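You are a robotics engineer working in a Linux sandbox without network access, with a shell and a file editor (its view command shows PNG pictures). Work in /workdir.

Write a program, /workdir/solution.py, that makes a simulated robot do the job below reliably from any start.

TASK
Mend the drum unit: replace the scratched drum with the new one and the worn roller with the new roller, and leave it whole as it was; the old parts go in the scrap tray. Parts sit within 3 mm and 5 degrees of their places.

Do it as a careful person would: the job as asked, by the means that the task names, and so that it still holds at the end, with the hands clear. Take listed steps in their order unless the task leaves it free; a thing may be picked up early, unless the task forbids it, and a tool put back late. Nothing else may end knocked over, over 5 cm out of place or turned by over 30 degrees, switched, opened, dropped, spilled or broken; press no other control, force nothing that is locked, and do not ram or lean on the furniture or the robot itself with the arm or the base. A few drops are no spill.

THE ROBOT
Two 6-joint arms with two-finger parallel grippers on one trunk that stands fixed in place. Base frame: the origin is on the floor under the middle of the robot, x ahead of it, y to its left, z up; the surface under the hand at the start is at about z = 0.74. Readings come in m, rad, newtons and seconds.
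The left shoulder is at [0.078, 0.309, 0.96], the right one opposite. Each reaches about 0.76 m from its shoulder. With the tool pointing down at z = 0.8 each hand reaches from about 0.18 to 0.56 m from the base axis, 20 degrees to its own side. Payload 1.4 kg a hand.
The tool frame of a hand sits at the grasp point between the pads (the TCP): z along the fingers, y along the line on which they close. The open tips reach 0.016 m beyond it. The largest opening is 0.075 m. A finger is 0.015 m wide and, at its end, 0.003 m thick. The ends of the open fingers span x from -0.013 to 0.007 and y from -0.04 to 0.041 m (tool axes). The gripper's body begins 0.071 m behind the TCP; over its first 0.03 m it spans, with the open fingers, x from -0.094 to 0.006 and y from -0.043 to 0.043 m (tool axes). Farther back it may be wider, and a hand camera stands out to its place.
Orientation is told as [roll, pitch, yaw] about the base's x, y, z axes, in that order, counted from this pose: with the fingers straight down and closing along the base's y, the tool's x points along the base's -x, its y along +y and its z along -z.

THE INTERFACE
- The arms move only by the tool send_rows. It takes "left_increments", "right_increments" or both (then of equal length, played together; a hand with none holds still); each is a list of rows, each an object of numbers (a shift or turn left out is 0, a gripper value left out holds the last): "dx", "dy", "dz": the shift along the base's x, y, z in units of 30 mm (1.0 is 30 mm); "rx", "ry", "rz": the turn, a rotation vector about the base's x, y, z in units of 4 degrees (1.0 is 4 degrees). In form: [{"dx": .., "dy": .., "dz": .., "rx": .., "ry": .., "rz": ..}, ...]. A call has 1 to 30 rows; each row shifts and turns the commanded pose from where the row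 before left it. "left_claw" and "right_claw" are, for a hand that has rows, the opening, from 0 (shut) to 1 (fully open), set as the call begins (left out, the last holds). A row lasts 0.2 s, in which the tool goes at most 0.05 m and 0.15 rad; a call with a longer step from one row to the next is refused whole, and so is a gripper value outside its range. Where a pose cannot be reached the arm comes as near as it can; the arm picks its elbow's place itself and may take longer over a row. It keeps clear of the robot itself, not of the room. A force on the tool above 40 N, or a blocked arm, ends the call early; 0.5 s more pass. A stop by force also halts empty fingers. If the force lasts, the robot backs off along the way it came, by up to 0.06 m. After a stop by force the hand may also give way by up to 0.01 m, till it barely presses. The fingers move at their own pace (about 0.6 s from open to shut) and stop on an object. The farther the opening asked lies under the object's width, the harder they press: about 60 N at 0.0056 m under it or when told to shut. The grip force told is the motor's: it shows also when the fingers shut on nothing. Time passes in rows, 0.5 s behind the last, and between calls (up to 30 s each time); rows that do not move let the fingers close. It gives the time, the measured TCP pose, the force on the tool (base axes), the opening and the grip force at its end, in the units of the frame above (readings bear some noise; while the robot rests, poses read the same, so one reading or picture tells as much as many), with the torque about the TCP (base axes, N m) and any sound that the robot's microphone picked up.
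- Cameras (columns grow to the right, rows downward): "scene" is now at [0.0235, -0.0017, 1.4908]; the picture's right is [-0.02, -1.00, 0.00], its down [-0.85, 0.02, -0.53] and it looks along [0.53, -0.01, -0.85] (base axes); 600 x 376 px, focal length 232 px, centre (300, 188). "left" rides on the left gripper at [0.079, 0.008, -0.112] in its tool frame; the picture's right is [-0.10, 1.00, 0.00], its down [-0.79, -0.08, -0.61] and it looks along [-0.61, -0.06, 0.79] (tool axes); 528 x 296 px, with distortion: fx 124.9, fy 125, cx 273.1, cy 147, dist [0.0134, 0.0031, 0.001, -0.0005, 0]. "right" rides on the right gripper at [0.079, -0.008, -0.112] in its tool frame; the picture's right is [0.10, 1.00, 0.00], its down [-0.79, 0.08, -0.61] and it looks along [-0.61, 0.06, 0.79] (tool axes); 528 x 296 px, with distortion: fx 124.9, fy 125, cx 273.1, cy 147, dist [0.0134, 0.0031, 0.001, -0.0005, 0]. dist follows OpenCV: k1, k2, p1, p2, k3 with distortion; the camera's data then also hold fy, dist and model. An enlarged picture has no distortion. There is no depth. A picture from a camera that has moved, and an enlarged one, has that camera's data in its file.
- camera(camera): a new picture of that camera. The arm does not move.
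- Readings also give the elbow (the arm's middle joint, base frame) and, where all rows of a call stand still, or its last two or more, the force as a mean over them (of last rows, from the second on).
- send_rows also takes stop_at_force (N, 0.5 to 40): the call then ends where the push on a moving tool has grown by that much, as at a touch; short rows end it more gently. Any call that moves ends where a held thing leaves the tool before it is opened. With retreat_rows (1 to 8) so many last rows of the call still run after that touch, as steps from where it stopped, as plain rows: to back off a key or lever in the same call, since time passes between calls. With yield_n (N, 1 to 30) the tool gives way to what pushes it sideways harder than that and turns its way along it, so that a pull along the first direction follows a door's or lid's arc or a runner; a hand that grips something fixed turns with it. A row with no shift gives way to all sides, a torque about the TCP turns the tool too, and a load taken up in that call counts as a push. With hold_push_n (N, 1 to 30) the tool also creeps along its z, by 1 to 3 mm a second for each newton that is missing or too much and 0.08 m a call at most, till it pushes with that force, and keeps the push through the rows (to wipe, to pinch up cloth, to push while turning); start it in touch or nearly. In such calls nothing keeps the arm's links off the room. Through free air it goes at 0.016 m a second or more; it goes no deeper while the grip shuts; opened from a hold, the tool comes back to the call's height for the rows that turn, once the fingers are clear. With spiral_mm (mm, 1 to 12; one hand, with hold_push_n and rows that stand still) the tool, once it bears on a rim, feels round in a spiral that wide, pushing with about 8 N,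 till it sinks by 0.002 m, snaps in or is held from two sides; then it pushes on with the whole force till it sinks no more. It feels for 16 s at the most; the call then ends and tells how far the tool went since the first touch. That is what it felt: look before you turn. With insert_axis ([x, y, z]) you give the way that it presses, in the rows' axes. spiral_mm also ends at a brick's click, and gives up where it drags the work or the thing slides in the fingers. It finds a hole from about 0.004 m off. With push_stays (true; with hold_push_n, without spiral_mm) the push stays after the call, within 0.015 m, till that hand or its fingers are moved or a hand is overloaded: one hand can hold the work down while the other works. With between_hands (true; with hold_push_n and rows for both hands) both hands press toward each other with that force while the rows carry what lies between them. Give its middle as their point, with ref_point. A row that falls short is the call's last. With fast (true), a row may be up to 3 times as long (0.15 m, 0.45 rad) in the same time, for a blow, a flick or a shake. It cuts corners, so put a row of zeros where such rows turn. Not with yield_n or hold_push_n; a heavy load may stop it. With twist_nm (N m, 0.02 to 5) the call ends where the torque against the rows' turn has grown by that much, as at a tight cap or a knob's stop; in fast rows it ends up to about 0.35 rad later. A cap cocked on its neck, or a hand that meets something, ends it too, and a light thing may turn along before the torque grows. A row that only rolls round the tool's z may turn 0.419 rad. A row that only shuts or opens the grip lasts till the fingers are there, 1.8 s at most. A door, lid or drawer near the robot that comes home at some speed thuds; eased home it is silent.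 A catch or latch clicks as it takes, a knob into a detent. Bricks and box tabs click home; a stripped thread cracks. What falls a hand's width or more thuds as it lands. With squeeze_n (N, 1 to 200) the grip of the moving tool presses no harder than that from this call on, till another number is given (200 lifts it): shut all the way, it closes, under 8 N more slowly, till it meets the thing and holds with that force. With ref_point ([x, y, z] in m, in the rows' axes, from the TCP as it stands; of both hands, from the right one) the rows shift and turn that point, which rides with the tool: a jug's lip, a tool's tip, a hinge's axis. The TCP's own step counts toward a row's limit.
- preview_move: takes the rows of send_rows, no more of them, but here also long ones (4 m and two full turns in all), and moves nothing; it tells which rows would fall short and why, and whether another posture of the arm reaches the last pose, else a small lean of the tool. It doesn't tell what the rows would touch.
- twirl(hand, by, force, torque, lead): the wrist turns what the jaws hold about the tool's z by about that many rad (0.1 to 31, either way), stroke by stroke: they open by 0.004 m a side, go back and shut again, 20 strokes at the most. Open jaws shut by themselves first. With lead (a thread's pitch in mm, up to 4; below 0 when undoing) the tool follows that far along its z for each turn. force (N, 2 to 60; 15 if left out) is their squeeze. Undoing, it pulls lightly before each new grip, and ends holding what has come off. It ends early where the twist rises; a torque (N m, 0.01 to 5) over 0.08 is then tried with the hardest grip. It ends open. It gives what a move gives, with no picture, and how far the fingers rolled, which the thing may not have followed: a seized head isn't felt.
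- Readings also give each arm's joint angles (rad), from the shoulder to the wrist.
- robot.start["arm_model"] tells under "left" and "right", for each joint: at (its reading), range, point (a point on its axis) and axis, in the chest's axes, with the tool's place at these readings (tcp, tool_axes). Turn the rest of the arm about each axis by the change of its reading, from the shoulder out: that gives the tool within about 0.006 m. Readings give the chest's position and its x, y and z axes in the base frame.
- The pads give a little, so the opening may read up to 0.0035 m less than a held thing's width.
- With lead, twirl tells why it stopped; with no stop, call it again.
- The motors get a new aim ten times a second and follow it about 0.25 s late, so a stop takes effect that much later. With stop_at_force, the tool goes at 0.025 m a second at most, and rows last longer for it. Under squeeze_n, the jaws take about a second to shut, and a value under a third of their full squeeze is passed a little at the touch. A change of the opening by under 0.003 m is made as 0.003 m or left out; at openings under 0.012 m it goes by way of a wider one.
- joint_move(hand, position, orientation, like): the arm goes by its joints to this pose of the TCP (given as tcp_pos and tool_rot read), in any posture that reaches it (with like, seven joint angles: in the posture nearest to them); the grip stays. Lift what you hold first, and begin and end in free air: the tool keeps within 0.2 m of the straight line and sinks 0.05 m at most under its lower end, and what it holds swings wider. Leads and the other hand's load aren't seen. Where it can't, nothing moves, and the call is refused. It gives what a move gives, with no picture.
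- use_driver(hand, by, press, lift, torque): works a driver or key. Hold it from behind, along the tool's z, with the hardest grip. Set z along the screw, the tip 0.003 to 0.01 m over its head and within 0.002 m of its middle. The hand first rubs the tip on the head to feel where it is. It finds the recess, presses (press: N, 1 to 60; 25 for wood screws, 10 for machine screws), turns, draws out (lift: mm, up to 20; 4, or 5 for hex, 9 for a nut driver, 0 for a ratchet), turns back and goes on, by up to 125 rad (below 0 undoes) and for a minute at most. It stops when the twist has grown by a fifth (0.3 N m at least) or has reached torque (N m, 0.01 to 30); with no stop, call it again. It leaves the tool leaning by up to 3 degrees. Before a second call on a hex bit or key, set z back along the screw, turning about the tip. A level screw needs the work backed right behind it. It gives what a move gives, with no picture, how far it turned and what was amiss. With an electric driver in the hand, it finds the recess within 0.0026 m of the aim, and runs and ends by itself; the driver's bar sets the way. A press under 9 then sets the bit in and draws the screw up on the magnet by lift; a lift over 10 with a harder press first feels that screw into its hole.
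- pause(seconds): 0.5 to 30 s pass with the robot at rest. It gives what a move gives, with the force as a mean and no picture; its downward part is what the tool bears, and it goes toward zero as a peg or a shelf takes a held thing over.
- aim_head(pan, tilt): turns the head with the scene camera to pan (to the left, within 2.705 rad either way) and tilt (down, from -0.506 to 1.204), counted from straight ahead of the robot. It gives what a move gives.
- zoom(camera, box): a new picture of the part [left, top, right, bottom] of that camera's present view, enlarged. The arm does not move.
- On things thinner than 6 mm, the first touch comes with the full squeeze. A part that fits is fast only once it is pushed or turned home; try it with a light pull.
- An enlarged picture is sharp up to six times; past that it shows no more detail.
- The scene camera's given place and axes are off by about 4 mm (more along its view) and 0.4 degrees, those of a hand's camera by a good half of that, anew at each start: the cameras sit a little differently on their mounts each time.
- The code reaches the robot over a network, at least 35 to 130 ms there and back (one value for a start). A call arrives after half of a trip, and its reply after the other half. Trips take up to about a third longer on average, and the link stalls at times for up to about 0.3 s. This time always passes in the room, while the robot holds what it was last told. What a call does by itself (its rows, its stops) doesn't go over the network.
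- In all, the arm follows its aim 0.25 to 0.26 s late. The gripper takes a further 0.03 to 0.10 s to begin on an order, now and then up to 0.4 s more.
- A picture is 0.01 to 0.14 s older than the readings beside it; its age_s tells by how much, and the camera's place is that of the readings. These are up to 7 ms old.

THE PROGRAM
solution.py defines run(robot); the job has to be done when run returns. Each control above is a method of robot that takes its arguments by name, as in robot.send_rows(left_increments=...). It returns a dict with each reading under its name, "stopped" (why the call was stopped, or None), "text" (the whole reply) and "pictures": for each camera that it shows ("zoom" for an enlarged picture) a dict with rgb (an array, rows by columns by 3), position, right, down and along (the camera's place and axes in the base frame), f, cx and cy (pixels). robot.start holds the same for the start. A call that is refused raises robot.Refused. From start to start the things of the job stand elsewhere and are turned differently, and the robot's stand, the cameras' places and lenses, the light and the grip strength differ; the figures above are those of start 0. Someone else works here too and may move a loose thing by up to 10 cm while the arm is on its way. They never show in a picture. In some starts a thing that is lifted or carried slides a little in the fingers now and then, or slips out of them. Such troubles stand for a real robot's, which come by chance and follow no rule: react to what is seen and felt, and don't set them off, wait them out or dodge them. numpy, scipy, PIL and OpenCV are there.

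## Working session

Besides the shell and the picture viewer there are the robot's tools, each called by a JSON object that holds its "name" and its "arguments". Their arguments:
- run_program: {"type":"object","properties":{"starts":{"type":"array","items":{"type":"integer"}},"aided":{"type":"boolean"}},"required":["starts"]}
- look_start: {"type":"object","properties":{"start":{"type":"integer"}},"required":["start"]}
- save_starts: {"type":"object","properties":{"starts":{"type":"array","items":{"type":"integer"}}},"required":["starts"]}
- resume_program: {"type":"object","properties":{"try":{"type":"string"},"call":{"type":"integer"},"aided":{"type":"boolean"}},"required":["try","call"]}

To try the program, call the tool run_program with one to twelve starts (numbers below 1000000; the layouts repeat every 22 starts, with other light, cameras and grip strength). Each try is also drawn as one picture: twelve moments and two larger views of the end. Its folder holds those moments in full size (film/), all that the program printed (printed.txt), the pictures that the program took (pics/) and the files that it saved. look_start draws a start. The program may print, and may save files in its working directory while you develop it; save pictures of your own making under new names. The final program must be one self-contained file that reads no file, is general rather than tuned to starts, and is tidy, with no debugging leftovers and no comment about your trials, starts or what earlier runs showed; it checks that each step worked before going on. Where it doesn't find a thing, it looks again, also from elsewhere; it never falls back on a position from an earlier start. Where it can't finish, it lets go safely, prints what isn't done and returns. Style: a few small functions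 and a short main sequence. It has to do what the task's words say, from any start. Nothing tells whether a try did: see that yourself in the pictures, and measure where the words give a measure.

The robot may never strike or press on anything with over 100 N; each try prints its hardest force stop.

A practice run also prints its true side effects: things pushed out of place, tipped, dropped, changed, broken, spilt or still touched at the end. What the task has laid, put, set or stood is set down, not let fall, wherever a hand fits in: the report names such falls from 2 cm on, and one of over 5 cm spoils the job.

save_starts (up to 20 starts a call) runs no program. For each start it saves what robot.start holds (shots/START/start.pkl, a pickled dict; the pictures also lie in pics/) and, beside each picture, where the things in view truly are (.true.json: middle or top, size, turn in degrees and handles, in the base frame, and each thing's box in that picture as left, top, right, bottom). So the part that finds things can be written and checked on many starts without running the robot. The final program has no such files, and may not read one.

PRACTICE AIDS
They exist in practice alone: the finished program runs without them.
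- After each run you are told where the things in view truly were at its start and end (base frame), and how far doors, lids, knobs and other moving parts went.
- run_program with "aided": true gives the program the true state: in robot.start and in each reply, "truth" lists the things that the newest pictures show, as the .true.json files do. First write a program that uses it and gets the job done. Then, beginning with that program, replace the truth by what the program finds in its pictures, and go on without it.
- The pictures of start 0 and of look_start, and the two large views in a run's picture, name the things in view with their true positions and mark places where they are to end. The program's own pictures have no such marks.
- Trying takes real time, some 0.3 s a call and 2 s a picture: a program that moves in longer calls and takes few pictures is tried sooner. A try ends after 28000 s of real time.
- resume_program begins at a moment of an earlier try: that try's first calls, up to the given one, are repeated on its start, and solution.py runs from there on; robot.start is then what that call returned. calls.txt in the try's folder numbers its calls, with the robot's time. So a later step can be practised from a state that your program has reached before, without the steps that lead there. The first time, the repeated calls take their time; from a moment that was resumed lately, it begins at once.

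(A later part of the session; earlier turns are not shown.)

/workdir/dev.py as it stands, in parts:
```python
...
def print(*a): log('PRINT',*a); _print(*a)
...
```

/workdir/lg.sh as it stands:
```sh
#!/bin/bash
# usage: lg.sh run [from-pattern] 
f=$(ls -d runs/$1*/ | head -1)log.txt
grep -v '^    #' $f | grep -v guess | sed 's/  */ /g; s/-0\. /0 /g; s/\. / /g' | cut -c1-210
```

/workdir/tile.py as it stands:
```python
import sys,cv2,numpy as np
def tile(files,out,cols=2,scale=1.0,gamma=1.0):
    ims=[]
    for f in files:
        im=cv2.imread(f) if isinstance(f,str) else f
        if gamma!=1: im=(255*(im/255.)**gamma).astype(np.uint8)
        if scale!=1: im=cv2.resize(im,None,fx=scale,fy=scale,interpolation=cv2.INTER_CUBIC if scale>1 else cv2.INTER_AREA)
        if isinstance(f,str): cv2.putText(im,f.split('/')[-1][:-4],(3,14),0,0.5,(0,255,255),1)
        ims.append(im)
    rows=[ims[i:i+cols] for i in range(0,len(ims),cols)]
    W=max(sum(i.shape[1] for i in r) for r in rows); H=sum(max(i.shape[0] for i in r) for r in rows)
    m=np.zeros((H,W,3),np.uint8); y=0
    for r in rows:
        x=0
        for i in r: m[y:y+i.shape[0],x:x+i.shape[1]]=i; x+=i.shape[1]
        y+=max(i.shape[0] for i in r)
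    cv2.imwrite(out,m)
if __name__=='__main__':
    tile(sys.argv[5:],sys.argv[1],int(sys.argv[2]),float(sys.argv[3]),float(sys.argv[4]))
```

```bash
cd /workdir && awk '/^take left clip #92/,/^hold_down right #114/' runs/021_start2/log.txt | sed 's/  */ /g' | cut -c1-200; awk '/^hold_down right #76/,/^take left clip #92/' runs/021_start2/log.txt | sed 's/  */ /g' | cut -c1-200 | tail -12;  awk '/^take left clip #294/,/^release/' runs/021_start2/log.txt | sed 's/  */ /g' | cut -c1-200 | head -24
```

```text
take left clip #92
 #93 l t 139.3 p [358.2 148. 872.3] [ -3.8 -10.5 -70.9] F [-3.6 2. -0.9] g 36.0 0 
 #94 l t 140.2 p [358.8 146.8 872.7] [ -4.2 -10.8 -71.1] F [-0.8 -0.2 -0.1] g 36.0 0 
 f048 #96 v1 H74 c73 c54 od95 wr69 | H[0.1 0.1 0 0 0 0] | at [417.9 19.4 740 -72.6] H-true[7.1 0.5 0 -0.6]
 f049 #96 v2 H82 c91 c77 od91 wr69 | hand[-2 -0.8 -4 0.2 -0.7 -0.3] H[0 0 0 0 0 0] | at [417.9 19.4 740 -72.6] H-true[7.1 0.5 0 -0.6]
 #97 l t 142.8 p [357.3 147.5 828.1] [ -4.1 -10.4 -71.1] F [ 0.5 -1.3 1.6] g 36.0 0 
 f050 #100 v1 H75 c0 c54 od92 wr69 | H[0.1 0 0 0 0 0] | at [417.9 19.3 740 -72.6] H-true[7.2 0.4 0 -0.6]
 f051 #100 v3 H86 c88 c54 od86 wr69 | hand[0.5 1.2 0.1 0 -0.1 -0.1] H[0 0 0 0 0 0] | at [417.9 19.3 740 -72.6] H-true[7.2 0.4 0 -0.6]
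 #101 l t 146.0 p [357. 147. 818.5] [ -3.7 -9.9 -71.4] F [-0.6 1.4 1.1] g 36.0 0 
 #102 l t 147.0 p [356.7 147. 817.7] [ -3.8 -9.8 -71.4] F [-1.3 1.4 -0.2] g 36.0 0 
 #103 l t 148.0 p [358.1 147.1 818.2] [ -3.7 -9.9 -71.3] F [-1.7 1.6 0.7] g 36.0 0 
 #104 l t 149.0 p [357.4 146.1 813.5] [ -3.7 -9.9 -71.4] F [0.2 0.5 0.5] g 36.0 0 
 #105 l t 150.0 p [357.4 146.5 813.5] [ -3.8 -9.9 -71.3] F [-0.6 -0.2 0.7] g 27.3 54 
 #106 l t 151.0 p [356.9 146.7 812.7] [ -3.6 -10. -71.4] F [ 1.8 -0.3 -0.1] g 36.2 0 
PRINT clip: the grip missed the clip
 #107 l t 152.4 p [358.1 146.8 855.9] [ -3.5 -10.1 -71.4] F [ 0.6 -0.8 -1.2] g 36.2 0 
 #108 l t 156.3 p [243.7 408.2 981.2] [-1.7 6.3 0.3] F [-1.9 -1.3 -2.3] g 36.2 0 
 #109 r t 158.5 p [439. 7.7 794.3] [ 2.9 -13.1 21.1] F [4.6 3.9 2.6] g 0.0 42 
 #110 r t 160.3 p [439.1 6.8 863. ] [ 2.8 -13.1 21.1] F [ 2.3 2.4 -0.5] g 0.0 41 
 #111 r t 164.9 p [ 251.2 -423.5 980.6] [ 0.8 -3.1 3.7] F [ 4.2 -1. 2.1] g 0.0 42 
 f052 #112 v1 H80 c84 c87 od95 wr69 | H[0 -0.2 0 0 0 -0.1] | at [417.7 19.2 740 -72.7] H-true[6 0.3 0 -0.7]
 f053 #113 v1 c84 | c[0 0 0 0 0.2 0.2] | at [361.6 135.8 807.1 -72.6] c-true[6.6 0.9 0 -0.6]
 misfit [0.1 0. 0. ] [-0. -0. 0. -0. 0.2 0.2]
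hold_down right #114
 #81 r t 122.6 p [440.7 8.3 829.7] [ 2.5 -13.7 20.8] F [0.5 1.2 0.7] g 0.0 42 
 f046 #84 v1 H84 c84 c83 od95 wr69 | H[0 0 0 0 0 0] | at [417.7 19.5 740 -72.6] H-true[6 0.5 0 -0.6]
 f047 #84 v3 H87 c85 c78 od96 wr69 | hand[0.1 -0.2 -0.7 -0.1 -0.3 0] H[0 0 0 0 0 0] | at [417.7 19.5 740 -72.6] H-true[6 0.5 0 -0.6]
 #85 r t 126.2 p [439.6 8.4 796.5] [ 2.3 -13.1 20.8] F [-0.3 -0.3 1.3] g 0.0 41 
 #86 r t 127.2 p [439.1 7.3 795.7] [ 2.3 -13. 20.8] F [ 1.4 1.7 -1.2] g 0.0 41 
 #87 r t 128.2 p [440.7 8.5 798.1] [ 2.3 -13.2 20.8] F [-4. -1.3 -0.2] g 0.0 41 
 #88 r t 129.2 p [440.2 8. 797.5] [ 2.4 -13. 21.1] F [1.5 0.3 0.7] g 0.0 41 
 #89 r t 130.3 p [439.1 7.3 794. ] [ 2.4 -12.9 21.1] F [3.8 2.8 4.2] g 0.0 42 
 #90 r t 132.3 p [438.2 6.3 791.3] [ 2.5 -12.9 21. ] F [-1.8 -0.3 14. ] g 0.0 42 
 #91 r t 134.1 p [436.5 5. 788.8] [ 2.6 -12.7 21.1] F [-0.7 -0.3 23.3] g 0.0 41 
 #92 r t 135.5 p [435. 3.5 786.4] [ 2.6 -12.5 21. ] F [ 1.5 1.6 27.8] g 0.0 41 
take left clip #92
take left clip #294
 #295 l t 411.5 p [355.9 146.4 872. ] [ -3.4 -5. -72.2] F [ 1.2 -1.6 0.7] g 36.2 0 
 #296 l t 412.3 p [358.1 145.8 869.5] [ -3.4 -5. -72.2] F [-4.3 1.6 -1. ] g 36.2 0 
 f098 #298 v1 H72 c73 c40 od96 wr69 | H[0.1 0.2 0 0 0 0] | at [417.4 18.5 740 -73.1] H-true[6.6 0.6 0 -0.1]
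 f099 #298 v2 H80 c92 c40 od93 wr69 | hand[-0.8 -1.5 0.9 0.1 0 0] H[0 0 0 0 0 0] | at [417.4 18.5 740 -73.1] H-true[6.6 0.6 0 -0.1]
 #299 l t 415.0 p [360.3 146.7 830.6] [ -3.8 -4.8 -72. ] F [ 0. -1. 0.3] g 36.2 0 
 f100 #302 v1 H75 c0 c40 od92 wr69 | H[0.1 0 0 0 0 0] | at [417.4 18.4 740 -73.1] H-true[6.7 0.5 0 -0.1]
 f101 #302 v3 H87 c90 c40 od93 wr69 | hand[0.2 1.2 -0.5 -0.1 0.1 0] H[0 0 0 0 0 0] | at [417.4 18.5 740 -73.1] H-true[6.7 0.5 0 -0.1]
 #303 l t 418.3 p [358.2 146.5 817.7] [ -3.4 -4.9 -72.4] F [-1.5 0.6 1. ] g 36.2 0 
 #304 l t 419.3 p [358.8 146.4 817.8] [ -3.7 -4.7 -72.3] F [ 4.8 -3.1 -1.1] g 36.2 0 
 #305 l t 420.3 p [358.1 147.2 818.2] [ -3.4 -5.1 -72.2] F [ 1.6 -1.7 -0.8] g 36.2 0 
 #306 l t 421.3 p [358.7 145.8 818.6] [ -3.7 -5.1 -72.2] F [-4.2 3.1 0.3] g 36.2 0 
 #307 l t 422.4 p [358.3 146. 818.7] [ -3.7 -5. -72.3] F [ 1.8 -0.3 0. ] g 36.2 0 
 #308 l t 423.4 p [358.9 146.8 815.7] [ -3.3 -5.2 -71.9] F [1. 0.1 1.8] g 36.2 0 
 #309 l t 424.4 p [358.8 147.1 816. ] [ -3.3 -5.1 -72. ] F [ 2.1 -1.1 3.8] g 22.9 54 
 #310 l t 427.2 p [358.6 147.6 837.3] [ -3.4 -5.1 -72. ] F [ 0.3 -0.3 -1.1] g 22.9 54 ['heard: pop']
 grip [ -0.5 0. 11.5 0. -10. 0. ] 24.2
 #311 r t 429.1 p [438. 7.5 793.4] [ 2.3 -13.3 20.6] F [-3.8 -3.6 5.7] g 0.0 41 
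 #312 r t 431.0 p [438.2 8.3 861.3] [ 2.3 -13.3 20.7] F [ 3.5 3.1 -1.4] g 0.0 41 
 #313 r t 435.6 p [ 248.9 -425. 980.8] [ 0.8 -3.3 3.2] F [ 0.5 1. -1.2] g 0.0 41 
 #314 l t 436.5 p [359. 147. 859.] [ -3.4 -5.1 -72. ] F [-0.8 -0.1 -2.6] g 22.9 54 
 #315 l t 439.9 p [493.5 158.6 859.2] [ -3.8 -5.2 -71.6] F [-4.2 1.6 -0.7] g 22.9 54 
 #316 l t 441.1 p [494.4 157.5 806.6] [ -4.3 -6.1 -72.2] F [ 4.9 -1.2 -0.4] g 22.9 54 
 #317 l t 442.5 p [495.3 157.8 776.1] [ -4.3 -6. -71.8] F [-1. -0.2 1.5] g 22.9 54 
```

```bash
cd /workdir && ./lg.sh 021_start3 | awk '/^bring clip/{n++} n>=1' | grep -vE '^ f[0-9]+ #[0-9]+ v[123] (H|nd|nr|od|wr|tray)' | grep -v misfit | cut -c1-170 | head -90
```

```text
bring clip #80
 f045 #82 v1 c84 | c[0 0 0 0 0.1 0] | at [441.8 57.6 807.1 -98.7] c-true[6.8 -3.4 0 -0.7]
hold_down right #83
take left clip #105
 grip [ -1.6 0 11.9 0 -15 0 ] 24.2
release left clip #128
 f055 #134 v1 c89 | c[-1.1 3.8 0 0 0 0.2] | at [324.8 250.7 757.6 -98.5] c-true[8.8 -2.3 0.5 -0.5]
bring clip #134
 f057 #136 v1 c85 | c[0 0 0 0 -0.1 0.1] | at [402.6 -195.4 807.1 -98.7] c-true[3.6 -3.4 0 -0.7]
hold_down left #137
take right clip #158
PRINT clip: the grip missed the clip
 f069 #178 v1 c85 | c[0.1 0 0 0 -0.1 0.1] | at [403 -195.7 807.1 -98.9] c-true[4 -3.7 0 -0.9]
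hold_down left #179
take right clip #197
 grip [ 2.8 0 12 0 -20 180 ] 24.2
release right clip #221
 f079 #227 v1 c85 | c[-0.5 0.1 0 0 0 0] | at [560 -189.7 757.6 -129] c-true[5 -5.7 0.5 -1]
bring scratched drum #227
take right scratched drum #230
 grip [-37.9 0 8 0 -10 0 ] 24
release right scratched drum #251
bring worn roller #257
take right worn roller #260
 grip [-38.6 0 12 0 -10 0 ] 12
release right worn roller #281
bring new roller #287
take left new roller #289
 grip [-38.6 0 12 0 -10 0 ] 12
line_up left new roller #308
sink left new roller #318
sink left new roller #321
release left new roller #324
bring new drum #330
take left new drum #332
 grip [-37.9 0 8 0 -10 0 ] 24
line_up left new drum #352
sink left new drum #368
sink left new drum #371
release left new drum #374
bring clip #380
 f140 #382 v1 c83 | c[0 0.1 0 0 0 0.1] | at [324.9 250.7 757.6 -98.4] c-true[8.9 -2.3 0.5 -0.4]
take left clip #382
 f141 #386 v2 c46 | c[0.1 -0.1 0.2 0.1 0.1 -0.1] hand[-0.5 3.7 0 -0.2 0 0.1] | at [324.8 250.6 757.8 -98.5] c-true[8.8 -2.4 0.7 -0.5]
 f142 #386 v2 c50 | c[-0.3 3.4 0.3 0.2 0.1 -2.2] hand[-0.5 3.8 0.1 -0.2 0 0] | at [324.8 250.6 757.9 -98.6] c-true[8.8 -2.4 0.8 -0.6]
 f143 #390 v3 c27 | c[0.3 -1.1 0.3 0 0 1] hand[0.6 0.8 0.5 0 0 0] | at [323.7 250.4 758.1 -97.5] c-true[7.7 -2.6 1 0.5]
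 f144 #390 v3 c8 | c[1.3 -1.3 0.1 -0.2 0 6.5] hand[-0.2 0.3 0.4 0 0 0.1] | at [316.1 235.8 757.9 -102.6] c-true[0.1 -17.2 0.8 -4.6]
PRINT clip: the clip is lost from sight
 f146 #394 v1 c87 | c[0 0 0 0 0 0.2] | at [324.8 250.6 757.9 -98.3] c-true[8.8 -2.4 0.8 -0.3]
take left clip #394
 f147 #398 v2 c50 | c[0 0.1 -0.1 0.3 0.1 -0.9] hand[-0.5 0.3 0 0 0 -0.1] | at [324.9 250.6 757.8 -99.2] c-true[8.9 -2.3 0.7 -1.2]
 f148 #398 v2 c51 | c[0 0.1 -0.1 0.2 0.1 -2.6] hand[-0.5 0.3 0 0 0 -0.1] | at [324.9 250.6 757.8 -98.9] c-true[8.9 -2.3 0.7 -0.9]
 f149 #403 v3 c21 | c[0.2 -0.6 0 0.3 -0.1 0.6] hand[-0.5 1.3 0 0 0 0] | at [324.3 250.6 757.8 -98.3] c-true[8.4 -2.4 0.7 -0.3]
 f150 #403 v3 c25 | c[1.4 -4.4 -0.1 -0.2 0.1 6.3] hand[0 0.3 -0.4 0 0 0.1] | at [337.9 231.9 757.7 -86.3] c-true[21.9 -21 0.6 11.7]
PRINT clip: the clip is lost from sight
 f152 #407 v1 c87 | c[0 -0.1 0 0 0 0.4] | at [324.8 250.6 757.8 -98.5] c-true[8.8 -2.4 0.7 -0.5]
take left clip #407
 f153 #411 v2 c48 | c[0.1 0 0.2 0.1 0.1 -0.8] hand[0.6 0.3 0.3 0 0 -0.1] | at [324.8 250.6 758 -99.3] c-true[8.8 -2.4 0.9 -1.3]
 f154 #411 v2 c48 | c[0.1 0 0.2 0.1 0.1 -2.6] hand[0.6 0.3 0.3 0 0 -0.1] | at [324.8 250.6 758 -99] c-true[8.9 -2.4 0.9 -1]
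 f155 #417 v3 c19 | c[0.4 -0.9 0.3 0.2 0 0.3] hand[0.6 0.8 0.5 0 0 0] | at [323.8 250.3 758.2 -99] c-true[7.9 -2.7 1.1 -1]
 f156 #417 v3 c5 | c[-0.1 -0.6 0.2 0 0 -2] hand[0.6 -0.9 0.7 0 0 0] | at [320.7 236.7 758.1 -95.1] c-true[4.8 -16.3 1 2.9]
PRINT clip: the clip is lost from sight
 f158 #421 v1 c87 | c[0 -0.1 0 0 0 0.8] | at [324.7 250.6 758 -98.6] c-true[8.8 -2.4 0.9 -0.6]
take left clip #421
 f159 #425 v2 c47 | c[0 0.2 -0.1 -0.1 0.1 -0.6] hand[-0.3 -0.2 -0.1 0 0 0] | at [324.9 250.6 757.9 -99.2] c-true[8.9 -2.4 0.8 -1.2]
 f160 #425 v2 c47 | c[0 0.2 -0.1 -0.1 0.1 -0.6] hand[-0.3 -0.2 -0.1 0 0 0] | at [324.9 250.6 757.9 -99.2] c-true[8.9 -2.4 0.8 -1.2]
 f161 #430 v3 c26 | c[0.6 -1 0.2 0.2 0 -1] hand[0.3 1.1 0.4 0 0 0] | at [323.9 250.1 758.1 -100.2] c-true[7.9 -2.9 1 -2.2]
 f162 #430 v3 c10 | c[0.4 -1 0.2 -0.3 0 7.7] hand[0.2 0.9 0.7 -0.1 0 0.1] | at [316.8 236.5 758.1 -102] c-true[0.9 -16.5 1 -4]
PRINT clip: the clip is lost from sight
 f164 #434 v1 c87 | c[0 -0.1 0 0 0 0.6] | at [324.8 250.6 757.9 -98.5] c-true[8.8 -2.4 0.8 -0.5]
take left clip #434
 f165 #438 v2 c46 | c[0 0.2 -0.1 0.1 0.1 -0.3] hand[-0.5 0.2 -0.1 0 0 0] | at [324.9 250.6 757.8 -98.8] c-true[9 -2.3 0.7 -0.8]
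 f166 #438 v2 c47 | c[-0.1 0.2 -0.1 0.1 0.1 -2.2] hand[-0.5 0.1 -0.2 0 0 0] | at [324.9 250.6 757.8 -98.6] c-true[9 -2.3 0.7 -0.6]
 f167 #443 v3 c20 | c[0.3 -0.6 0.1 0.3 0 0.3] hand[-0.2 1.1 0.1 0 0 0] | at [324.3 250.5 757.9 -98.3] c-true[8.4 -2.5 0.8 -0.3]
 f168 #443 v3 c24 | c[2.8 -4.6 -0.1 -0.1 0.1 5.6] hand[0 0.3 -0.5 0 0 0] | at [337.6 230.9 757.6 -90.9] c-true[21.6 -22.1 0.5 7.1]
PRINT clip: the clip is lost from sight
 f170 #447 v1 c87 | c[0 -0.1 0 0 0 0.2] | at [324.8 250.6 757.8 -98.5] c-true[8.9 -2.3 0.7 -0.5]
take left clip #447
 f171 #451 v2 c45 | c[0 0.1 0.1 -0.2 0.1 0.2] hand[0.2 0.3 0.1 -0.1 0 0] | at [324.9 250.6 757.9 -98.3] c-true[9 -2.4 0.8 -0.3]
 f172 #451 v2 c45 | c[0 0.1 0.1 -0.2 0.1 0.2] hand[0.2 0.3 0.1 -0.1 0 0] | at [324.9 250.6 757.9 -98.3] c-true[9 -2.4 0.8 -0.3]
PRINT clip: the clip is not where it was
 f174 #455 v1 c87 | c[0 0 0 0 0 0.1] | at [324.8 250.6 757.8 -98.3] c-true[8.9 -2.3 0.7 -0.3]
take left clip #455
 f175 #459 v2 c49 | c[0.1 0.1 0.1 0.1 0.1 -0.9] hand[0.5 0 0.2 0 0 0] | at [324.9 250.6 757.9 -99.3] c-true[9 -2.4 0.8 -1.3]
 f176 #459 v2 c49 | c[0.1 0.1 0.1 0.1 0.1 -0.9] hand[0.5 0 0.2 0 0 0] | at [324.9 250.6 757.9 -99.3] c-true[9 -2.4 0.8 -1.3]
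 f177 #463 v3 c19 | c[-0.2 -1.4 -0.1 0.2 0 0.6] hand[-0.6 0.7 -0.2 0 0 0] | at [323.6 251 757.8 -98.7] c-true[7.7 -2 0.7 -0.7]
 f178 #463 v3 c12 | c[1.9 -1 0.1 -0.1 -0.1 5.8] hand[0 0.7 0.4 0 0 0] | at [316.4 235 758 -99.8] c-true[0.5 -17.9 0.9 -1.8]
PRINT clip: the clip is lost from sight
 f180 #467 v1 c89 | c[0 -0.2 0 0 0 0.7] | at [324.8 250.6 757.9 -98.6] c-true[8.8 -2.4 0.8 -0.6]
take left clip #467
```

```bash
cd /workdir && R=runs/021_start3; python3 tile.py v/a.png 1 1 1 $R/f140.jpg $R/f141.jpg $R/f143.jpg
```

```text
(no output)
```

View /workdir/v/a.png

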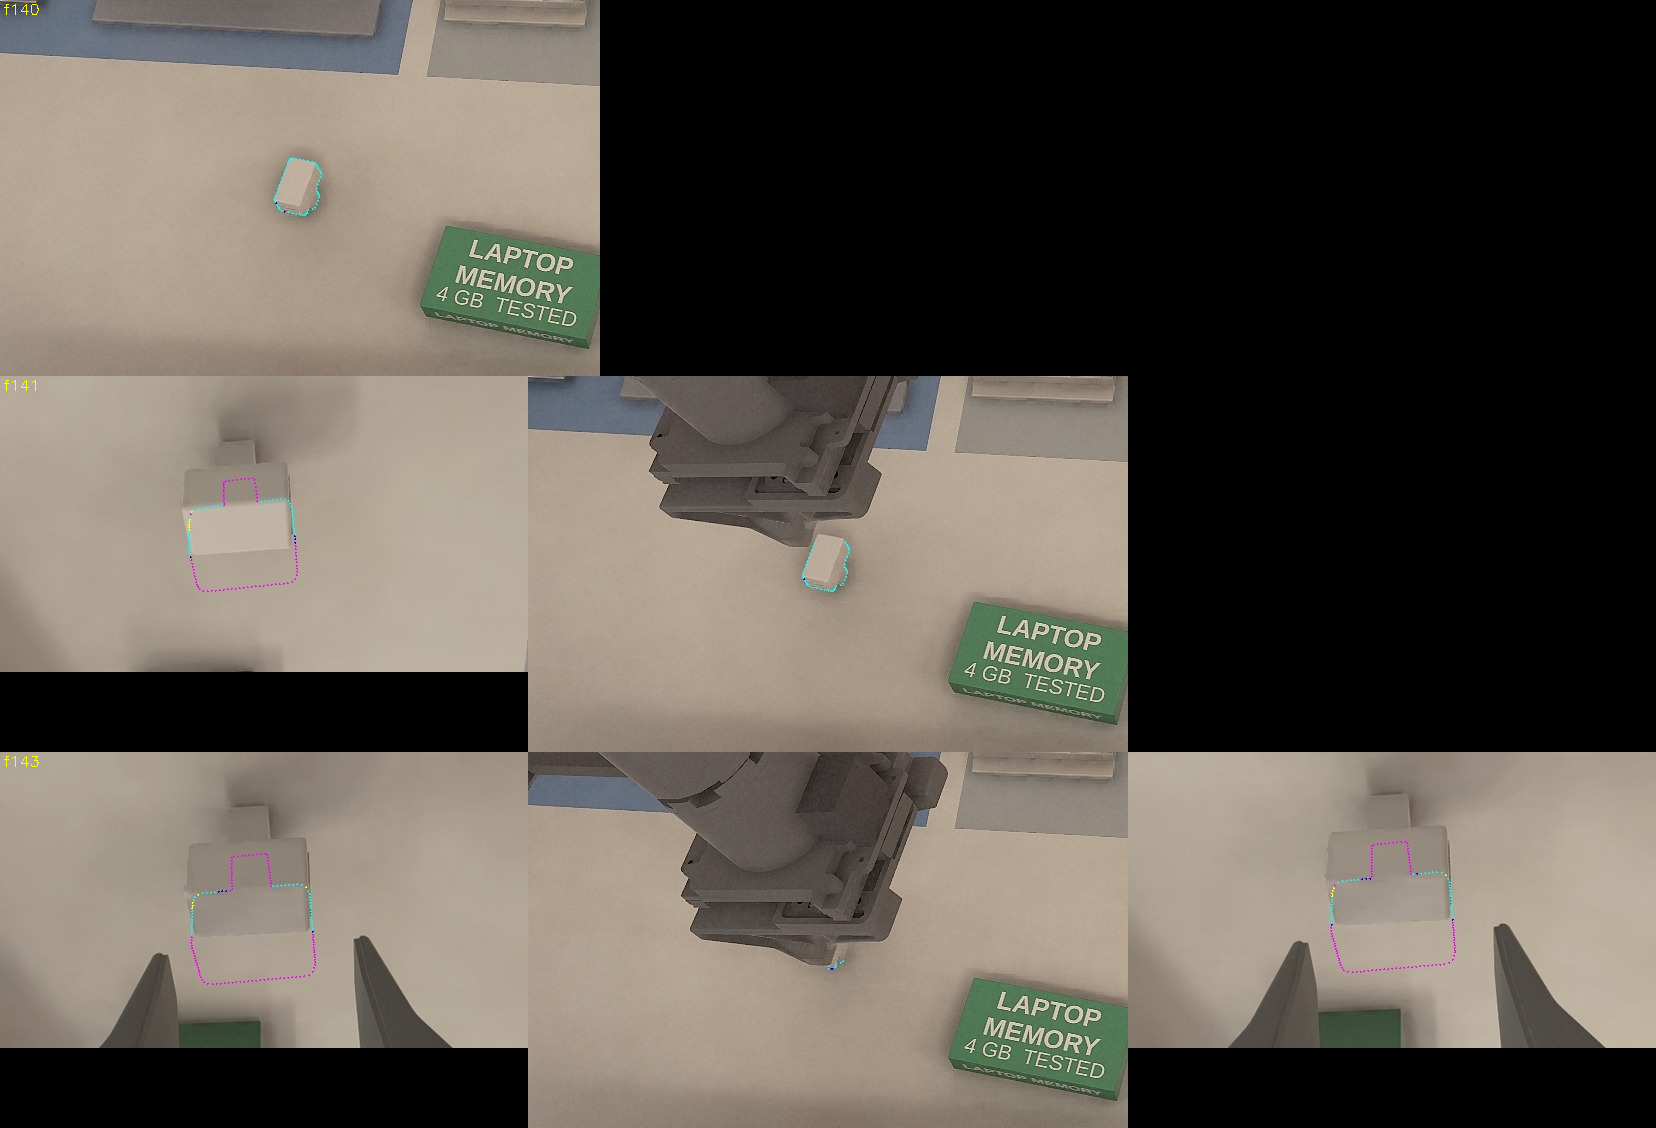

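```bash
cd /workdir && ./lg.sh 021_start5 | awk '/^bring clip/{n++} n>=3' | grep -vE '^ f[0-9]+ #[0-9]+ v[123] (H|nd|nr|od|wr|tray)' | grep -v misfit | cut -c1-170 | head -60
```

```text
bring clip #300
 f120 #302 v1 c84 | c[0 0 0 0 0 0.2] | at [324 245.9 757.6 -67.7] c-true[10 -8.1 0.5 0.3]
take left clip #302
 f121 #306 v2 c86 | c[0 0 -0.1 -0.1 0.1 -0.3] hand[-2.6 2.2 -0.7 -0.2 -0.2 0] | at [324 245.9 757.5 -68] c-true[10 -8.1 0.4 0]
 f122 #310 v3 c0 | c[0 0 0 0 0 0] hand[0 0 0 0 0 0] | at [324 246 757.5 -68] c-true[-60 -48 0.4 -5]
 f123 #310 v3 c1 | c[-1.3 -0.6 0 0 0 0] hand[-0.1 0 -0.1 0 0 0] | at [330 247 757.4 -70.1] c-true[-54 -47 0.3 -7.1]
PRINT clip: the clip is lost from sight
 f125 #314 v1 c0 | c[0 0 0 0 0 0] | at [324 245.9 757.5 -68] c-true[-60 -48.1 0.4 -5]
 f126 #314 v1 c3 | c[0.7 4.6 0 0 0 0] | at [356.6 274.2 757.5 -78.5] c-true[-27.4 -19.8 0.4 -15.5]
 f127 #315 v1 c1 | c[0 0 0 0 0 0.1] | at [443.1 14.2 807.1 -67.5] c-true[-9.9 214.2 50 0.5]
 f132 #317 v1 c9 | c[-1.3 1.1 0 0 0 -1.1] | at [446.1 -346.1 757.6 55.3] c-true[-6.9 -146.1 0.5 33.3]
 f133 #317 v1 c27 | c[-0.2 -0.5 0 0 0 2.6] | at [448.1 -342.6 757.6 71.6] c-true[-4.9 -142.6 0.5 -40.4]
 f134 #318 v1 c41 | c[0.8 2.1 0 0 0 1] | at [439.2 483.4 757.6 141.8] c-true[55.2 189.4 0.5 24.8]
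 f135 #318 v1 c31 | c[-0.1 2.8 0 0 0 1] | at [439 475.7 757.6 129.3] c-true[55 181.7 0.5 12.3]
 f136 #319 v1 c0 | c[0 2.8 0 0 0 0] | at [554.5 -217.2 757.6 112.7] c-true[101.5 -17.2 0.5 0.7]
 f137 #319 v1 c0 | c[0 0 0 0 0 0] | at [539.6 -223.1 757.6 110.6] c-true[86.6 -23.1 0.5 -1.4]
PRINT clip: the clip is not to be seen
 f139 #321 v1 c2 | c[0.1 -0.1 -0.1 0 0 0] | at [443.1 14.1 807 -67.5] c-true[-9.9 214.1 49.9 0.5]
 f144 #323 v1 c38 | c[0.5 1.1 0 0 0 0.6] | at [437.9 484 757.6 154.2] c-true[53.9 190 0.5 37.2]
 f145 #323 v1 c25 | c[0.9 0.7 0 0 0 0.3] | at [462.2 502.1 757.6 149.6] c-true[78.2 208.1 0.5 32.6]
 f146 #324 v1 c9 | c[-1.3 1.7 0 0 0 -0.7] | at [445.9 -345.9 757.6 55.7] c-true[-7.1 -145.9 0.5 33.7]
 f147 #324 v1 c25 | c[-0.6 -0.4 0 0 0 1.1] | at [448.1 -343 757.6 70.1] c-true[-4.9 -143 0.5 -41.9]
 f148 #325 v1 c0 | c[0 2.8 0 0 0 0] | at [554.5 -217.2 757.6 112.7] c-true[101.5 -17.2 0.5 0.7]
 f149 #325 v1 c0 | c[-1.9 0 0 0 0 -0.1] | at [540.3 -224.9 757.6 110.5] c-true[87.3 -24.9 0.5 -1.5]
PRINT clip: the clip is not to be seen
 f151 #327 v1 c1 | c[0.1 0 0 0 0 0] | at [443.2 14.1 807.1 -67.5] c-true[-9.8 214.1 50 0.5]
 f156 #329 v1 c46 | c[0.6 2 0 0 0 -0.8] | at [439.7 482.9 757.6 139.3] c-true[55.7 188.9 0.5 22.3]
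 f157 #329 v1 c35 | c[0 2 0 0 0 -0.5] | at [436.4 475.8 757.6 129.1] c-true[52.4 181.8 0.5 12.1]
take left clip #329
 f158 #334 v2 c57 | c[0.6 -0.4 -0.2 0 0.1 1.5] hand[-0.2 0.7 -0.1 0 0 0] | at [439.5 483.5 757.4 140.8] c-true[55.5 189.5 0.3 23.8]
 f159 #334 v2 c54 | c[-0.3 0.1 0.2 0 0.1 0.1] hand[0.5 -0.7 0.2 0.1 0 0] | at [443.4 482.6 757.8 145.7] c-true[59.4 188.6 0.7 28.7]
 f160 #338 v3 c46 | c[0.6 -0.2 -0.2 0.2 -0.1 3] hand[-0.4 0 -0.6 0 0 0] | at [439.2 484.1 757.2 143.9] c-true[55.2 190.1 0.1 26.9]
 f161 #338 v3 c49 | c[1.2 0.1 -0.2 0.1 0 4.3] hand[-0.4 0.3 -0.3 0 0 0] | at [438.4 484 757.2 155.6] c-true[54.4 190 0.1 38.6]
 f162 #342 v3 c51 | c[0.6 0.6 0 0 -0.1 1.1] hand[0.7 0.2 0.1 0 0.1 0] | at [437.6 483.7 757.3 156.7] c-true[53.6 189.7 0.2 39.7]
 f163 #342 v3 c43 | c[0.3 0.7 0.1 -0.1 0 -0.3] hand[0.3 0 0.4 0 0 0] | at [437.9 483.4 757.4 163.7] c-true[53.9 189.4 0.3 -43.3]
 f164 #347 v3 c50 | c[-0.1 0.4 0.1 -0.2 -0.2 2] hand[0.1 -0.1 0.4 0 0.1 0] | at [437.6 483.3 757.4 158.7] c-true[53.6 189.3 0.3 41.7]
 f165 #347 v3 c45 | c[0 0.2 0.2 -0.1 -0.2 1.3] hand[0.1 -0.3 0.4 0 0.1 0] | at [437.5 483.6 757.4 162.2] c-true[53.5 189.6 0.3 -44.8]
 f166 #351 v3 c48 | c[0 -0.1 0.1 -0.3 -0.1 2.4] hand[0 -0.3 0.2 0 0 0] | at [437.6 483.4 757.5 161.1] c-true[53.6 189.4 0.4 44.1]
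 f167 #351 v3 c52 | c[-0.2 0.2 0.1 -0.1 -0.2 0.9] hand[0.3 -0.1 0.2 0 0.1 0] | at [437.7 483.1 757.5 163.8] c-true[53.7 189.1 0.4 -43.2]
PRINT clip: the grip missed the clip
 f169 #361 v1 c36 | c[-0.6 0 0 0 0 -2.9] | at [438.2 482.9 757.5 160.9] c-true[54.2 188.9 0.4 43.9]
 f170 #361 v1 c49 | c[0.5 -0.6 0 0 0 2.6] | at [451.3 473.2 757.5 172.7] c-true[67.3 179.3 0.4 -34.3]
take left clip #362
 f171 #366 v2 c38 | c[1.2 0 -0.1 -0.1 0.1 4.3] hand[-1 0 -0.4 0 0 0] | at [450.1 473.4 757.4 177] c-true[66 179.4 0.3 -30]
 f172 #366 v2 c27 | c[-0.3 -0.2 0.2 -0.1 0 3.2] hand[0.6 0.7 0.4 0 0 0] | at [469.1 477 757.7 178.1] c-true[85.1 183 0.6 -28.9]
PRINT clip: the clip is not where it was
 f174 #370 v1 c43 | c[0.7 0 0 0 0 4] | at [450.6 473.3 757.5 176.8] c-true[66.6 179.3 0.4 -30.2]
 f175 #370 v1 c48 | c[1.4 -0.4 0 0 0 -2.5] | at [474.4 491.1 757.5 -179.2] c-true[90.3 197.1 0.4 -26.2]
take left clip #371
 f176 #375 v2 c30 | c[1.4 0.1 0 -0.1 -0.2 -1.2] hand[-1.1 -0.7 -0.2 0.1 -0.1 -0.1] | at [472.9 491 757.5 179.6] c-true[88.9 197 0.4 -27.4]
 f177 #375 v2 c31 | c[-1.4 -0.5 0 0 -0.3 0.3] hand[-0.6 -0.2 -0.1 0 -0.1 0] | at [472.2 491.6 757.5 178.9] c-true[88.2 197.6 0.4 -28.1]
PRINT clip: the clip is not where it was
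 f179 #379 v1 c49 | c[0 -0.5 0 0 0 -0.3] | at [474.3 491.6 757.5 -179.5] c-true[90.3 197.6 0.4 -26.5]
 f180 #379 v1 c48 | c[2.4 0.6 0 0 0 0.6] | at [451 501 757.5 -178.6] c-true[66.9 207 0.4 -25.6]
take left clip #380
 f181 #384 v2 c32 | c[1.4 0 0 0 0.1 -0.9] hand[-1.5 -0.8 -0.2 0.1 -0.1 0] | at [472.9 491.6 757.5 179.6] c-true[88.9 197.6 0.4 -27.4]
 f182 #384 v2 c21 | c[-1.1 -0.8 0.1 0 -0.4 -3.1] hand[-0.7 0.3 -0.1 0 -0.1 0] | at [471.9 496 757.6 179.5] c-true[87.8 202 0.5 -27.5]
PRINT clip: the clip is not where it was
 f184 #388 v1 c39 | c[0.1 -0.3 0 0 0 -0.3] | at [474.2 491.9 757.5 -179.9] c-true[90.2 197.9 0.4 -26.9]
 f185 #388 v1 c59 | c[2.5 0.5 0 0 0 1.7] | at [450.8 505.1 757.5 -179.9] c-true[66.8 211.2 0.4 -26.9]
```

```bash
cd /workdir && awk '/^bring new roller/,/^line_up/' runs/021_start2/log.txt | sed 's/  */ /g; s/.stops so far[^,]*, the hardest at 47 N.//' | cut -c1-190 | head -75
```

```text
bring new roller #500
 f162 #501 v1 H97 | H[0 0 0 0 0 0] | at [303.2 -16.2 740 -74.7] H-true[6.4 0.9 0 -0.7]
 f163 #502 v1 nr57 | nr[0 0 0 0 0 0] | at [561.2 216.9 752 8.2] nr-true[13.2 1.9 -6 0.2]
 f164 #502 v1 nr57 | nr[0 0 0 0 0 0] | at [561.2 216.9 752 8.2] nr-true[13.2 1.9 -6 0.2]
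take left new roller #502
 #503 l t 694.7 p [511.8 211.9 848.2] [ 2.1 -5. 7.9] F [ 5.1 -0.6 1.1] g 24.1 0 []
 #504 l t 695.7 p [515.6 212.3 817.3] [ 2. -5.1 8. ] F [-0.2 0.5 1.3] g 24.1 0 []
 f165 #506 v2 nr63 | nr[-2.8 0.1 1.3 0 -0.1 0.1] hand[0.4 -2 0.9 0.2 0.2 0.2] | at [558.4 216.6 753.3 8.4] nr-true[10.4 1.6 -4.7 0.4]
 f166 #506 v2 nr62 | nr[0 -3.9 1.4 0 -0.1 -2] hand[0.4 -2.1 0.9 0.2 0.2 0.3] | at [558.4 216.6 753.4 8.4] nr-true[10.4 1.6 -4.6 0.4]
 #507 l t 697.3 p [513. 214.9 777.4] [ 2.3 -5.6 8.5] F [ 0.4 -0.9 1.3] g 24.1 0 []
 #508 l t 698.3 p [512.6 215.5 777.5] [ 2.4 -5.3 8.6] F [-4.1 0.9 0.4] g 24.1 0 []
 #509 l t 699.3 p [512.2 214.5 777.7] [ 2.4 -5.3 8.5] F [-0.5 -0.5 0.4] g 24.1 0 []
 f167 #512 v3 nr72 | nr[-0.8 -0.4 0.9 0 0.2 -0.1] hand[-0.5 1.4 -0.1 0 -0.2 0] | at [557.7 216.1 754.2 8.2] nr-true[9.7 1.1 -3.8 0.2]
 #513 l t 700.8 p [510.6 212.8 768.8] [ 2. -4.7 8.1] F [-3.9 0.4 0.1] g 24.1 0 []
 #514 l t 701.9 p [511. 212.5 769. ] [ 2.1 -4.8 8.1] F [-0.2 -0.4 0.6] g 24.1 0 []
 #515 l t 702.9 p [509.9 212.8 765.7] [ 2.4 -5.2 8.5] F [-2.5 1. 0.5] g 24.1 0 []
 #516 l t 703.9 p [510.9 212.3 766. ] [ 2.3 -5.3 8.5] F [ 5.3 -0.6 0.5] g 11.0 54 []
 #517 l t 705.7 p [509.6 211.6 784.8] [ 2.4 -5.1 8.4] F [ 0.3 1.1 -2.9] g 0.0 42 [, 'stopped in row 7 (left hand): the held thing left the tool; the commanded pose is now the ']
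PRINT new roller: the new roller slipped out
 #518 l t 707.7 p [509. 211.8 859.3] [ 2.4 -5. 8.4] F [-0.8 0. -2.2] g 0.0 42 []
 #519 l t 711.5 p [244.5 408.4 985.5] [-1.5 5. 0.5] F [2.6 0.1 0.1] g 0.0 42 []
 f168 #520 v1 H98 | H[0 0 0 0 0 0] | at [303.2 -16.2 740 -74.7] H-true[6.4 0.9 0 -0.7]
 f169 #521 v1 nr0 | nr[0.3 0 0.1 0 -0.1 0] | at [284.9 -21.5 766.1 -74.8] nr-true[-261.1 -237.5 8.1 7.2]
 guess new roller [558. 217.7 752. 7.9] [0.75]
 guess new roller [ 559.3 -170.9 752. -1.4] [0.29]
 guess new roller [ 182.2 -435.8 752. 86.5] [0.35]
 guess new roller [330. -11.1 752. 93.6] [0.29]
 f174 #523 v1 nr65 | nr[0.2 0 0 0 0 0.1] | at [558.1 217.7 752 8] nr-true[12.1 1.7 -6 0]
 f175 #523 v1 nr65 | nr[0.2 0 0 0 0 0.1] | at [558.1 217.7 752 8] nr-true[12.1 1.7 -6 0]
take left new roller #523
 #524 l t 717.1 p [508.1 214.4 846.8] [ 2.1 -4.6 7.9] F [-4.7 0.5 -0.1] g 24.1 0 []
 #525 l t 718.2 p [514. 213.1 818.4] [ 2. -5.5 8. ] F [-1.3 -0.2 1.8] g 24.1 0 []
 f176 #527 v2 nr69 | nr[-2.1 -0.2 1.3 0 -0.1 0] hand[0.2 -1 0.5 0.1 0 0] | at [556.1 217.2 753.3 8] nr-true[10.1 1.2 -4.7 0]
 f177 #527 v2 nr27 | nr[-0.6 -0.7 -1.5 0 0 0] hand[0.1 -0.4 -0.2 0 0 -0.1] | at [575.1 220.4 750.5 8] nr-true[29.1 4.4 -7.5 0]
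 #528 l t 719.9 p [509.3 214.6 777.9] [ 2. -5.5 8.2] F [-0.8 -0.6 0.2] g 24.1 0 []
 f178 #531 v3 nr77 | nr[-0.1 0 -0.1 0 0.2 0] hand[-0.3 0.4 -0.3 0 -0.2 0.1] | at [556 217.1 753.2 8.1] nr-true[10 1.1 -4.8 0.1]
 #532 l t 721.6 p [507.5 214.9 767.8] [ 2.6 -4.4 8.1] F [-5.2 1.2 1.4] g 24.1 0 []
 #533 l t 722.6 p [507.8 214.1 767.2] [ 2.5 -4.7 8.4] F [ 3.3 0.6 -0.5] g 24.1 0 []
 #534 l t 723.6 p [508.1 214.2 767.7] [ 2.5 -4.8 8.5] F [ 0.4 0.6 -1.8] g 24.1 0 []
 #535 l t 724.6 p [510.2 214. 770.1] [ 2.5 -4.9 8.1] F [ 0.6 -0.9 -0.2] g 24.1 0 []
 #536 l t 725.6 p [508.3 215.1 768.1] [ 2.2 -4.7 8.3] F [ 2.9 -0.9 -0.3] g 24.1 0 []
 #537 l t 726.6 p [508.7 214. 768.3] [ 2.2 -4.7 8.2] F [-1.3 0.2 -0.3] g 24.1 0 []
 #538 l t 727.7 p [509.4 214.4 766.7] [ 2.1 -4.9 8.2] F [-0.6 0.7 1.1] g 24.1 0 []
 #539 l t 728.7 p [508.8 214.2 765.8] [ 2.1 -4.8 8.2] F [-2.5 -0.3 1. ] g 11.0 54 []
 #540 l t 731.1 p [508.4 213.8 784.2] [ 2.2 -4.5 8.2] F [ 0.5 0.2 -2.3] g 11.0 54 []
 grip [-38.6 0. 12. 0. -10. 0. ] 12
 #541 l t 732.9 p [509.8 213.9 851.7] [ 2.1 -4.8 8.2] F [ 0.9 -0.2 0.1] g 0.0 42 [, 'stopped in row 3 (left hand): the held thing left the tool; the commanded pose is now the ']
 #542 l t 736.3 p [273.4 32.1 850.5] [ -1.9 -4.5 -74.1] F [ 3.2 -4. 0.1] g 0.0 42 []
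PRINT new roller: the new roller slipped out
 #543 l t 737.1 p [273.1 32.1 861.3] [ -1.9 -4.5 -74.1] F [-0.3 0.2 -1.1] g 0.0 42 []
 #544 l t 742.3 p [245.2 408.3 983.3] [-2. 4.9 0.5] F [ 2.7 0.2 -0.6] g 0.0 42 []
 f179 #545 v1 H97 | H[0 0 0 0 0 0] | at [303.2 -16.2 740 -74.7] H-true[6.4 0.8 0 -0.7]
 f180 #546 v1 nr1 | nr[0.4 -0.3 0 0 -0.2 0] | at [284.7 -21.7 766 -74.7] nr-true[-256.3 -237.7 8 7.3]
 guess new roller [553.5 217.5 752. 7.5] [0.91]
 guess new roller [ 538.8 -171.2 752. -1.5] [0.51]
 guess new roller [ 182.2 -436.1 752. 86.5] [0.36]
 guess new roller [331. -11.2 752. 94. ] [0.33]
 f185 #548 v1 nr79 | nr[-0.4 -0.2 0 0 0 -0.1] | at [553.1 217.2 752 7.4] nr-true[12.1 1.2 -6 -0.6]
take left new roller #548
 #549 l t 747.6 p [504.1 215.2 848.2] [ 2.4 -3.9 7.2] F [-8.1 1.3 -0.3] g 24.1 0 []
 #550 l t 748.6 p [508.2 214.8 818.9] [ 2.4 -5.6 7.7] F [-3.1 0.5 1.6] g 24.1 0 []
 f186 #552 v2 nr73 | nr[-1.9 -0.4 1.9 0 0 0.1] hand[0.8 0 0.7 0 0 -0.1] | at [551.3 216.6 753.9 7.5] nr-true[10.3 0.6 -4.1 -0.5]
 #553 l t 749.9 p [505.2 214.1 781. ] [ 2.4 -5.3 7.6] F [ 4.5 -0.5 0.4] g 24.1 0 []
 f187 #556 v3 nr86 | nr[-0.8 -0.3 0.9 0 0.1 -0.2] hand[-0.5 1.4 -0.3 -0.1 -0.2 -0.1] | at [550.6 216.2 754.8 7.3] nr-true[9.6 0.2 -3.2 -0.7]
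 #557 l t 751.5 p [503.1 213. 769.6] [ 2.3 -4.2 7.6] F [-1.5 -0.3 0.8] g 24.1 0 []
 #558 l t 752.5 p [503.7 211.9 770.3] [ 2.3 -4.3 7.6] F [-2.4 0.5 0.3] g 24.1 0 []
 #559 l t 753.5 p [502.3 211.9 765.5] [ 2. -4.6 7.3] F [2.7 0.6 0. ] g 24.1 0 []
 #560 l t 754.5 p [503. 212.1 765.9] [ 2. -4.6 7.4] F [-3.7 1.6 0.5] g 11.0 54 []
 #561 l t 756.9 p [501.2 212. 784.4] [ 2.1 -4.4 7.3] F [ 1.6 0. -1.2] g 11.0 54 []
 grip [-38.6 0. 12. 0. -10. 0. ] 12
 #562 l t 758.2 p [499.7 213. 849.8] [ 2.1 -4.3 7.4] F [ 1.6 -1.3 -3.5] g 11.0 54 []
 #563 l t 761.4 p [278. 30.6 851.7] [ -2. -4.5 -74.1] F [ 2.5 -2.6 -1.8] g 11.0 53 []
 #564 l t 762.2 p [275.6 32.3 838.5] [ -1.9 -4.7 -74.2] F [-2.5 2.7 1.1] g 11.0 54 []
 f188 #566 v1 H97 | H[0 0 0 0 0 0] | at [303.2 -16.2 740 -74.7] H-true[6.4 0.9 0 -0.7]
 f189 #566 v2 H91 nr75 | hand[-1.2 -0.9 -2.3 1.4 1 -0.4] H[0 0 0 0 0 0] nr[-0.1 -0.6 1.1 0.1 0.6 -0.2] | at [303.2 -16.2 740 -74.7] H-true[6.4 0.9 0 -0.7] nr-true[6.6 1 2.6 -0.9]
```

```bash
cd /workdir && cp solution.py old/solution_021.py && sed -n 100,106p runs/021_start0/calls.txt | cut -c1-200; cat > solution.py <<'EOF'
import numpy as np
def run(robot):
    def go(dz, n=1, still=2, **k):
        r = robot.send_rows(left_increments=[{'dz': dz/30/n}]*n+[{}]*still, **k)
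        print(dz, r['clock'], np.round(np.array(r['left_tcp_pos'])*1000,1), np.degrees(r['left_tool_rot']).round(1), r['left_wrist_force'], r['left_torque'], r['left_finger_gap'], r['right_wrist_force'], [l for l in r['text'].split('\n') if 'heard' in l or 'stopped' in l])
    go(0)
    for i in range(12): go(2.5)
EOF
```

```text
100 136.8 s send_rows
101 137.8 s send_rows
102 138.8 s send_rows
103 141.6 s send_rows
104 143.9 s send_rows
105 144.7 s send_rows
106 146.3 s send_rows
```

{"name": "resume_program", "arguments": {"try": "021_start0", "call": 102}}

```text
start 0: the program ran to its end; ended at 154 s after 13 calls; force stops 1, the hardest at 40 N; side effects: wj housing is still touched; wj clip1 is still touched; picture: runs/022_start0/film.png
truly, at the start (base frame, m): drum housing middle [0.441, -0.073, 0.77], turned -88.0 degrees; new roller middle [0.486, 0.13, 0.758], turned 15.0 degrees; new drum middle [0.474, 0.173, 0.764], turned 15.0 degrees; drum guard middle [0.436, -0.073, 0.796], turned -88.0 degrees; bearing clip middle [0.418, 0.055, 0.802], turned -88.0 degrees; bearing clip middle [0.425, -0.201, 0.802], turned -88.0 degrees; scratched drum middle [0.422, -0.073, 0.784], turned -88.0 degrees; scrap top [0.555, -0.313, 0.744], turned -90.0 degrees; memory card middle [0.435, 0.312, 0.761], turned -90.0 degrees; memory card middle [0.47, 0.312, 0.761], turned -90.0 degrees; push pin middle [0.512, 0.369, 0.766], turned 90.0 degrees; push pin middle [0.512, 0.331, 0.766], turned 90.0 degrees; push pin middle [0.512, 0.293, 0.766], turned 90.0 degrees; main board middle [0.52, 0.54, 0.759], turned -90.0 degrees; scrap tray middle [0.555, -0.313, 0.756], turned -90.0 degrees; push pin middle [0.512, 0.255, 0.766], turned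 90.0 degrees
truly, at the end (base frame, m): drum housing middle [0.44, -0.074, 0.77], turned -88.0 degrees; new roller middle [0.486, 0.13, 0.758], turned 15.0 degrees; new drum middle [0.474, 0.173, 0.764], turned 15.0 degrees; drum guard middle [0.322, -0.072, 0.761], turned -88.0 degrees; bearing clip middle [0.418, 0.052, 0.82], turned -88.0 degrees; bearing clip middle [0.425, -0.203, 0.802], turned -88.0 degrees; scratched drum middle [0.421, -0.075, 0.784], turned -88.0 degrees; worn roller middle [0.421, -0.075, 0.766], turned -88.0 degrees; scrap top [0.555, -0.313, 0.744], turned -90.0 degrees; roller rest middle [0.479, 0.154, 0.752], turned 15.0 degrees; memory carton middle [0.275, 0.14, 0.748], turned -98.0 degrees; scrap tray middle [0.555, -0.313, 0.756], turned -90.0 degrees; push pin middle [0.512, 0.293, 0.766], turned 90.0 degrees; memory card middle [0.435, 0.312, 0.761], turned -90.0 degrees; memory card middle [0.47, 0.312, 0.761], turned -90.0 degrees; cooler holder middle [0.53, 0.312, 0.749], turned -90.0 degrees
0 140.0 [424.   52.5 816.8] [ -1.3 -10.6 -93.8] [-0.1, -0.5, 2.8] [0.02, -0.03, -0.06] 0.023 [-0.1, -0.2, 28.4] []
2.5 141.1 [423.9  52.3 817.7] [ -1.4 -10.6 -93.8] [-1.4, 0.8, -2.2] [0.09, 0.01, 0.05] 0.023 [0.3, 0.4, 27.6] ['heard: snap']
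2.5 142.3 [424.3  52.6 818.1] [ -1.4 -10.7 -93.7] [-5.4, 3.0, -7.4] [0.03, -0.11, 0.03] 0.023 [1.2, 0.5, 27.6] []
2.5 143.5 [424.4  52.4 818.6] [ -1.5 -10.7 -93.7] [-6.3, 4.1, -9.7] [0.02, -0.07, 0.02] 0.023 [0.7, -0.7, 26.9] []
2.5 144.6 [424.2  52.6 819.9] [ -1.6 -10.8 -93.7] [-4.8, 2.3, -13.2] [0.14, 0.11, 0.06] 0.023 [-0.7, 0.3, 28.2] []
2.5 145.8 [424.   52.3 821.2] [ -1.7 -10.8 -93.7] [-4.1, 1.2, -15.2] [0.18, 0.1, 0.1] 0.023 [0.0, 0.4, 28.4] []
2.5 147.0 [423.9  52.  822.1] [ -1.7 -10.8 -93.7] [-1.4, 1.2, -15.0] [0.26, 0.09, 0.12] 0.023 [0.1, 0.3, 28.3] []
2.5 148.2 [424.3  52.4 823.2] [ -1.8 -10.8 -93.6] [2.9, -2.5, -15.8] [0.3, 0.14, 0.09] 0.023 [0.5, 1.0, 29.7] []
2.5 149.3 [424.5  52.2 825.4] [ -1.9 -10.7 -93.6] [-2.3, -0.5, -17.4] [0.45, 0.2, 0.1] 0.023 [0.0, 1.0, 30.5] []
2.5 150.5 [424.2  51.8 826.6] [ -1.9 -10.7 -93.5] [1.4, -1.0, -19.7] [0.47, 0.21, 0.11] 0.023 [-1.5, -1.1, 30.7] []
2.5 151.7 [424.6  52.  828. ] [ -2.  -10.7 -93.5] [1.3, -2.2, -19.7] [0.46, 0.22, 0.12] 0.023 [-1.0, 0.1, 31.8] []
2.5 152.8 [424.4  51.7 829.8] [ -1.9 -10.7 -93.4] [4.7, -4.1, -19.8] [0.49, 0.22, 0.12] 0.023 [-0.6, 0.3, 32.9] []
2.5 153.8 [423.8  51.1 835.1] [ -1.7 -10.9 -93.4] [-0.6, -0.4, 0.2] [0.0, -0.02, -0.02] 0.023 [1.9, 0.2, 14.7] ['heard: pop', 'stopped in row 3 (right hand): the force on the tool passed its limit at 40 N (the readings are from after the stop); the commanded pose is now the measured one']
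```

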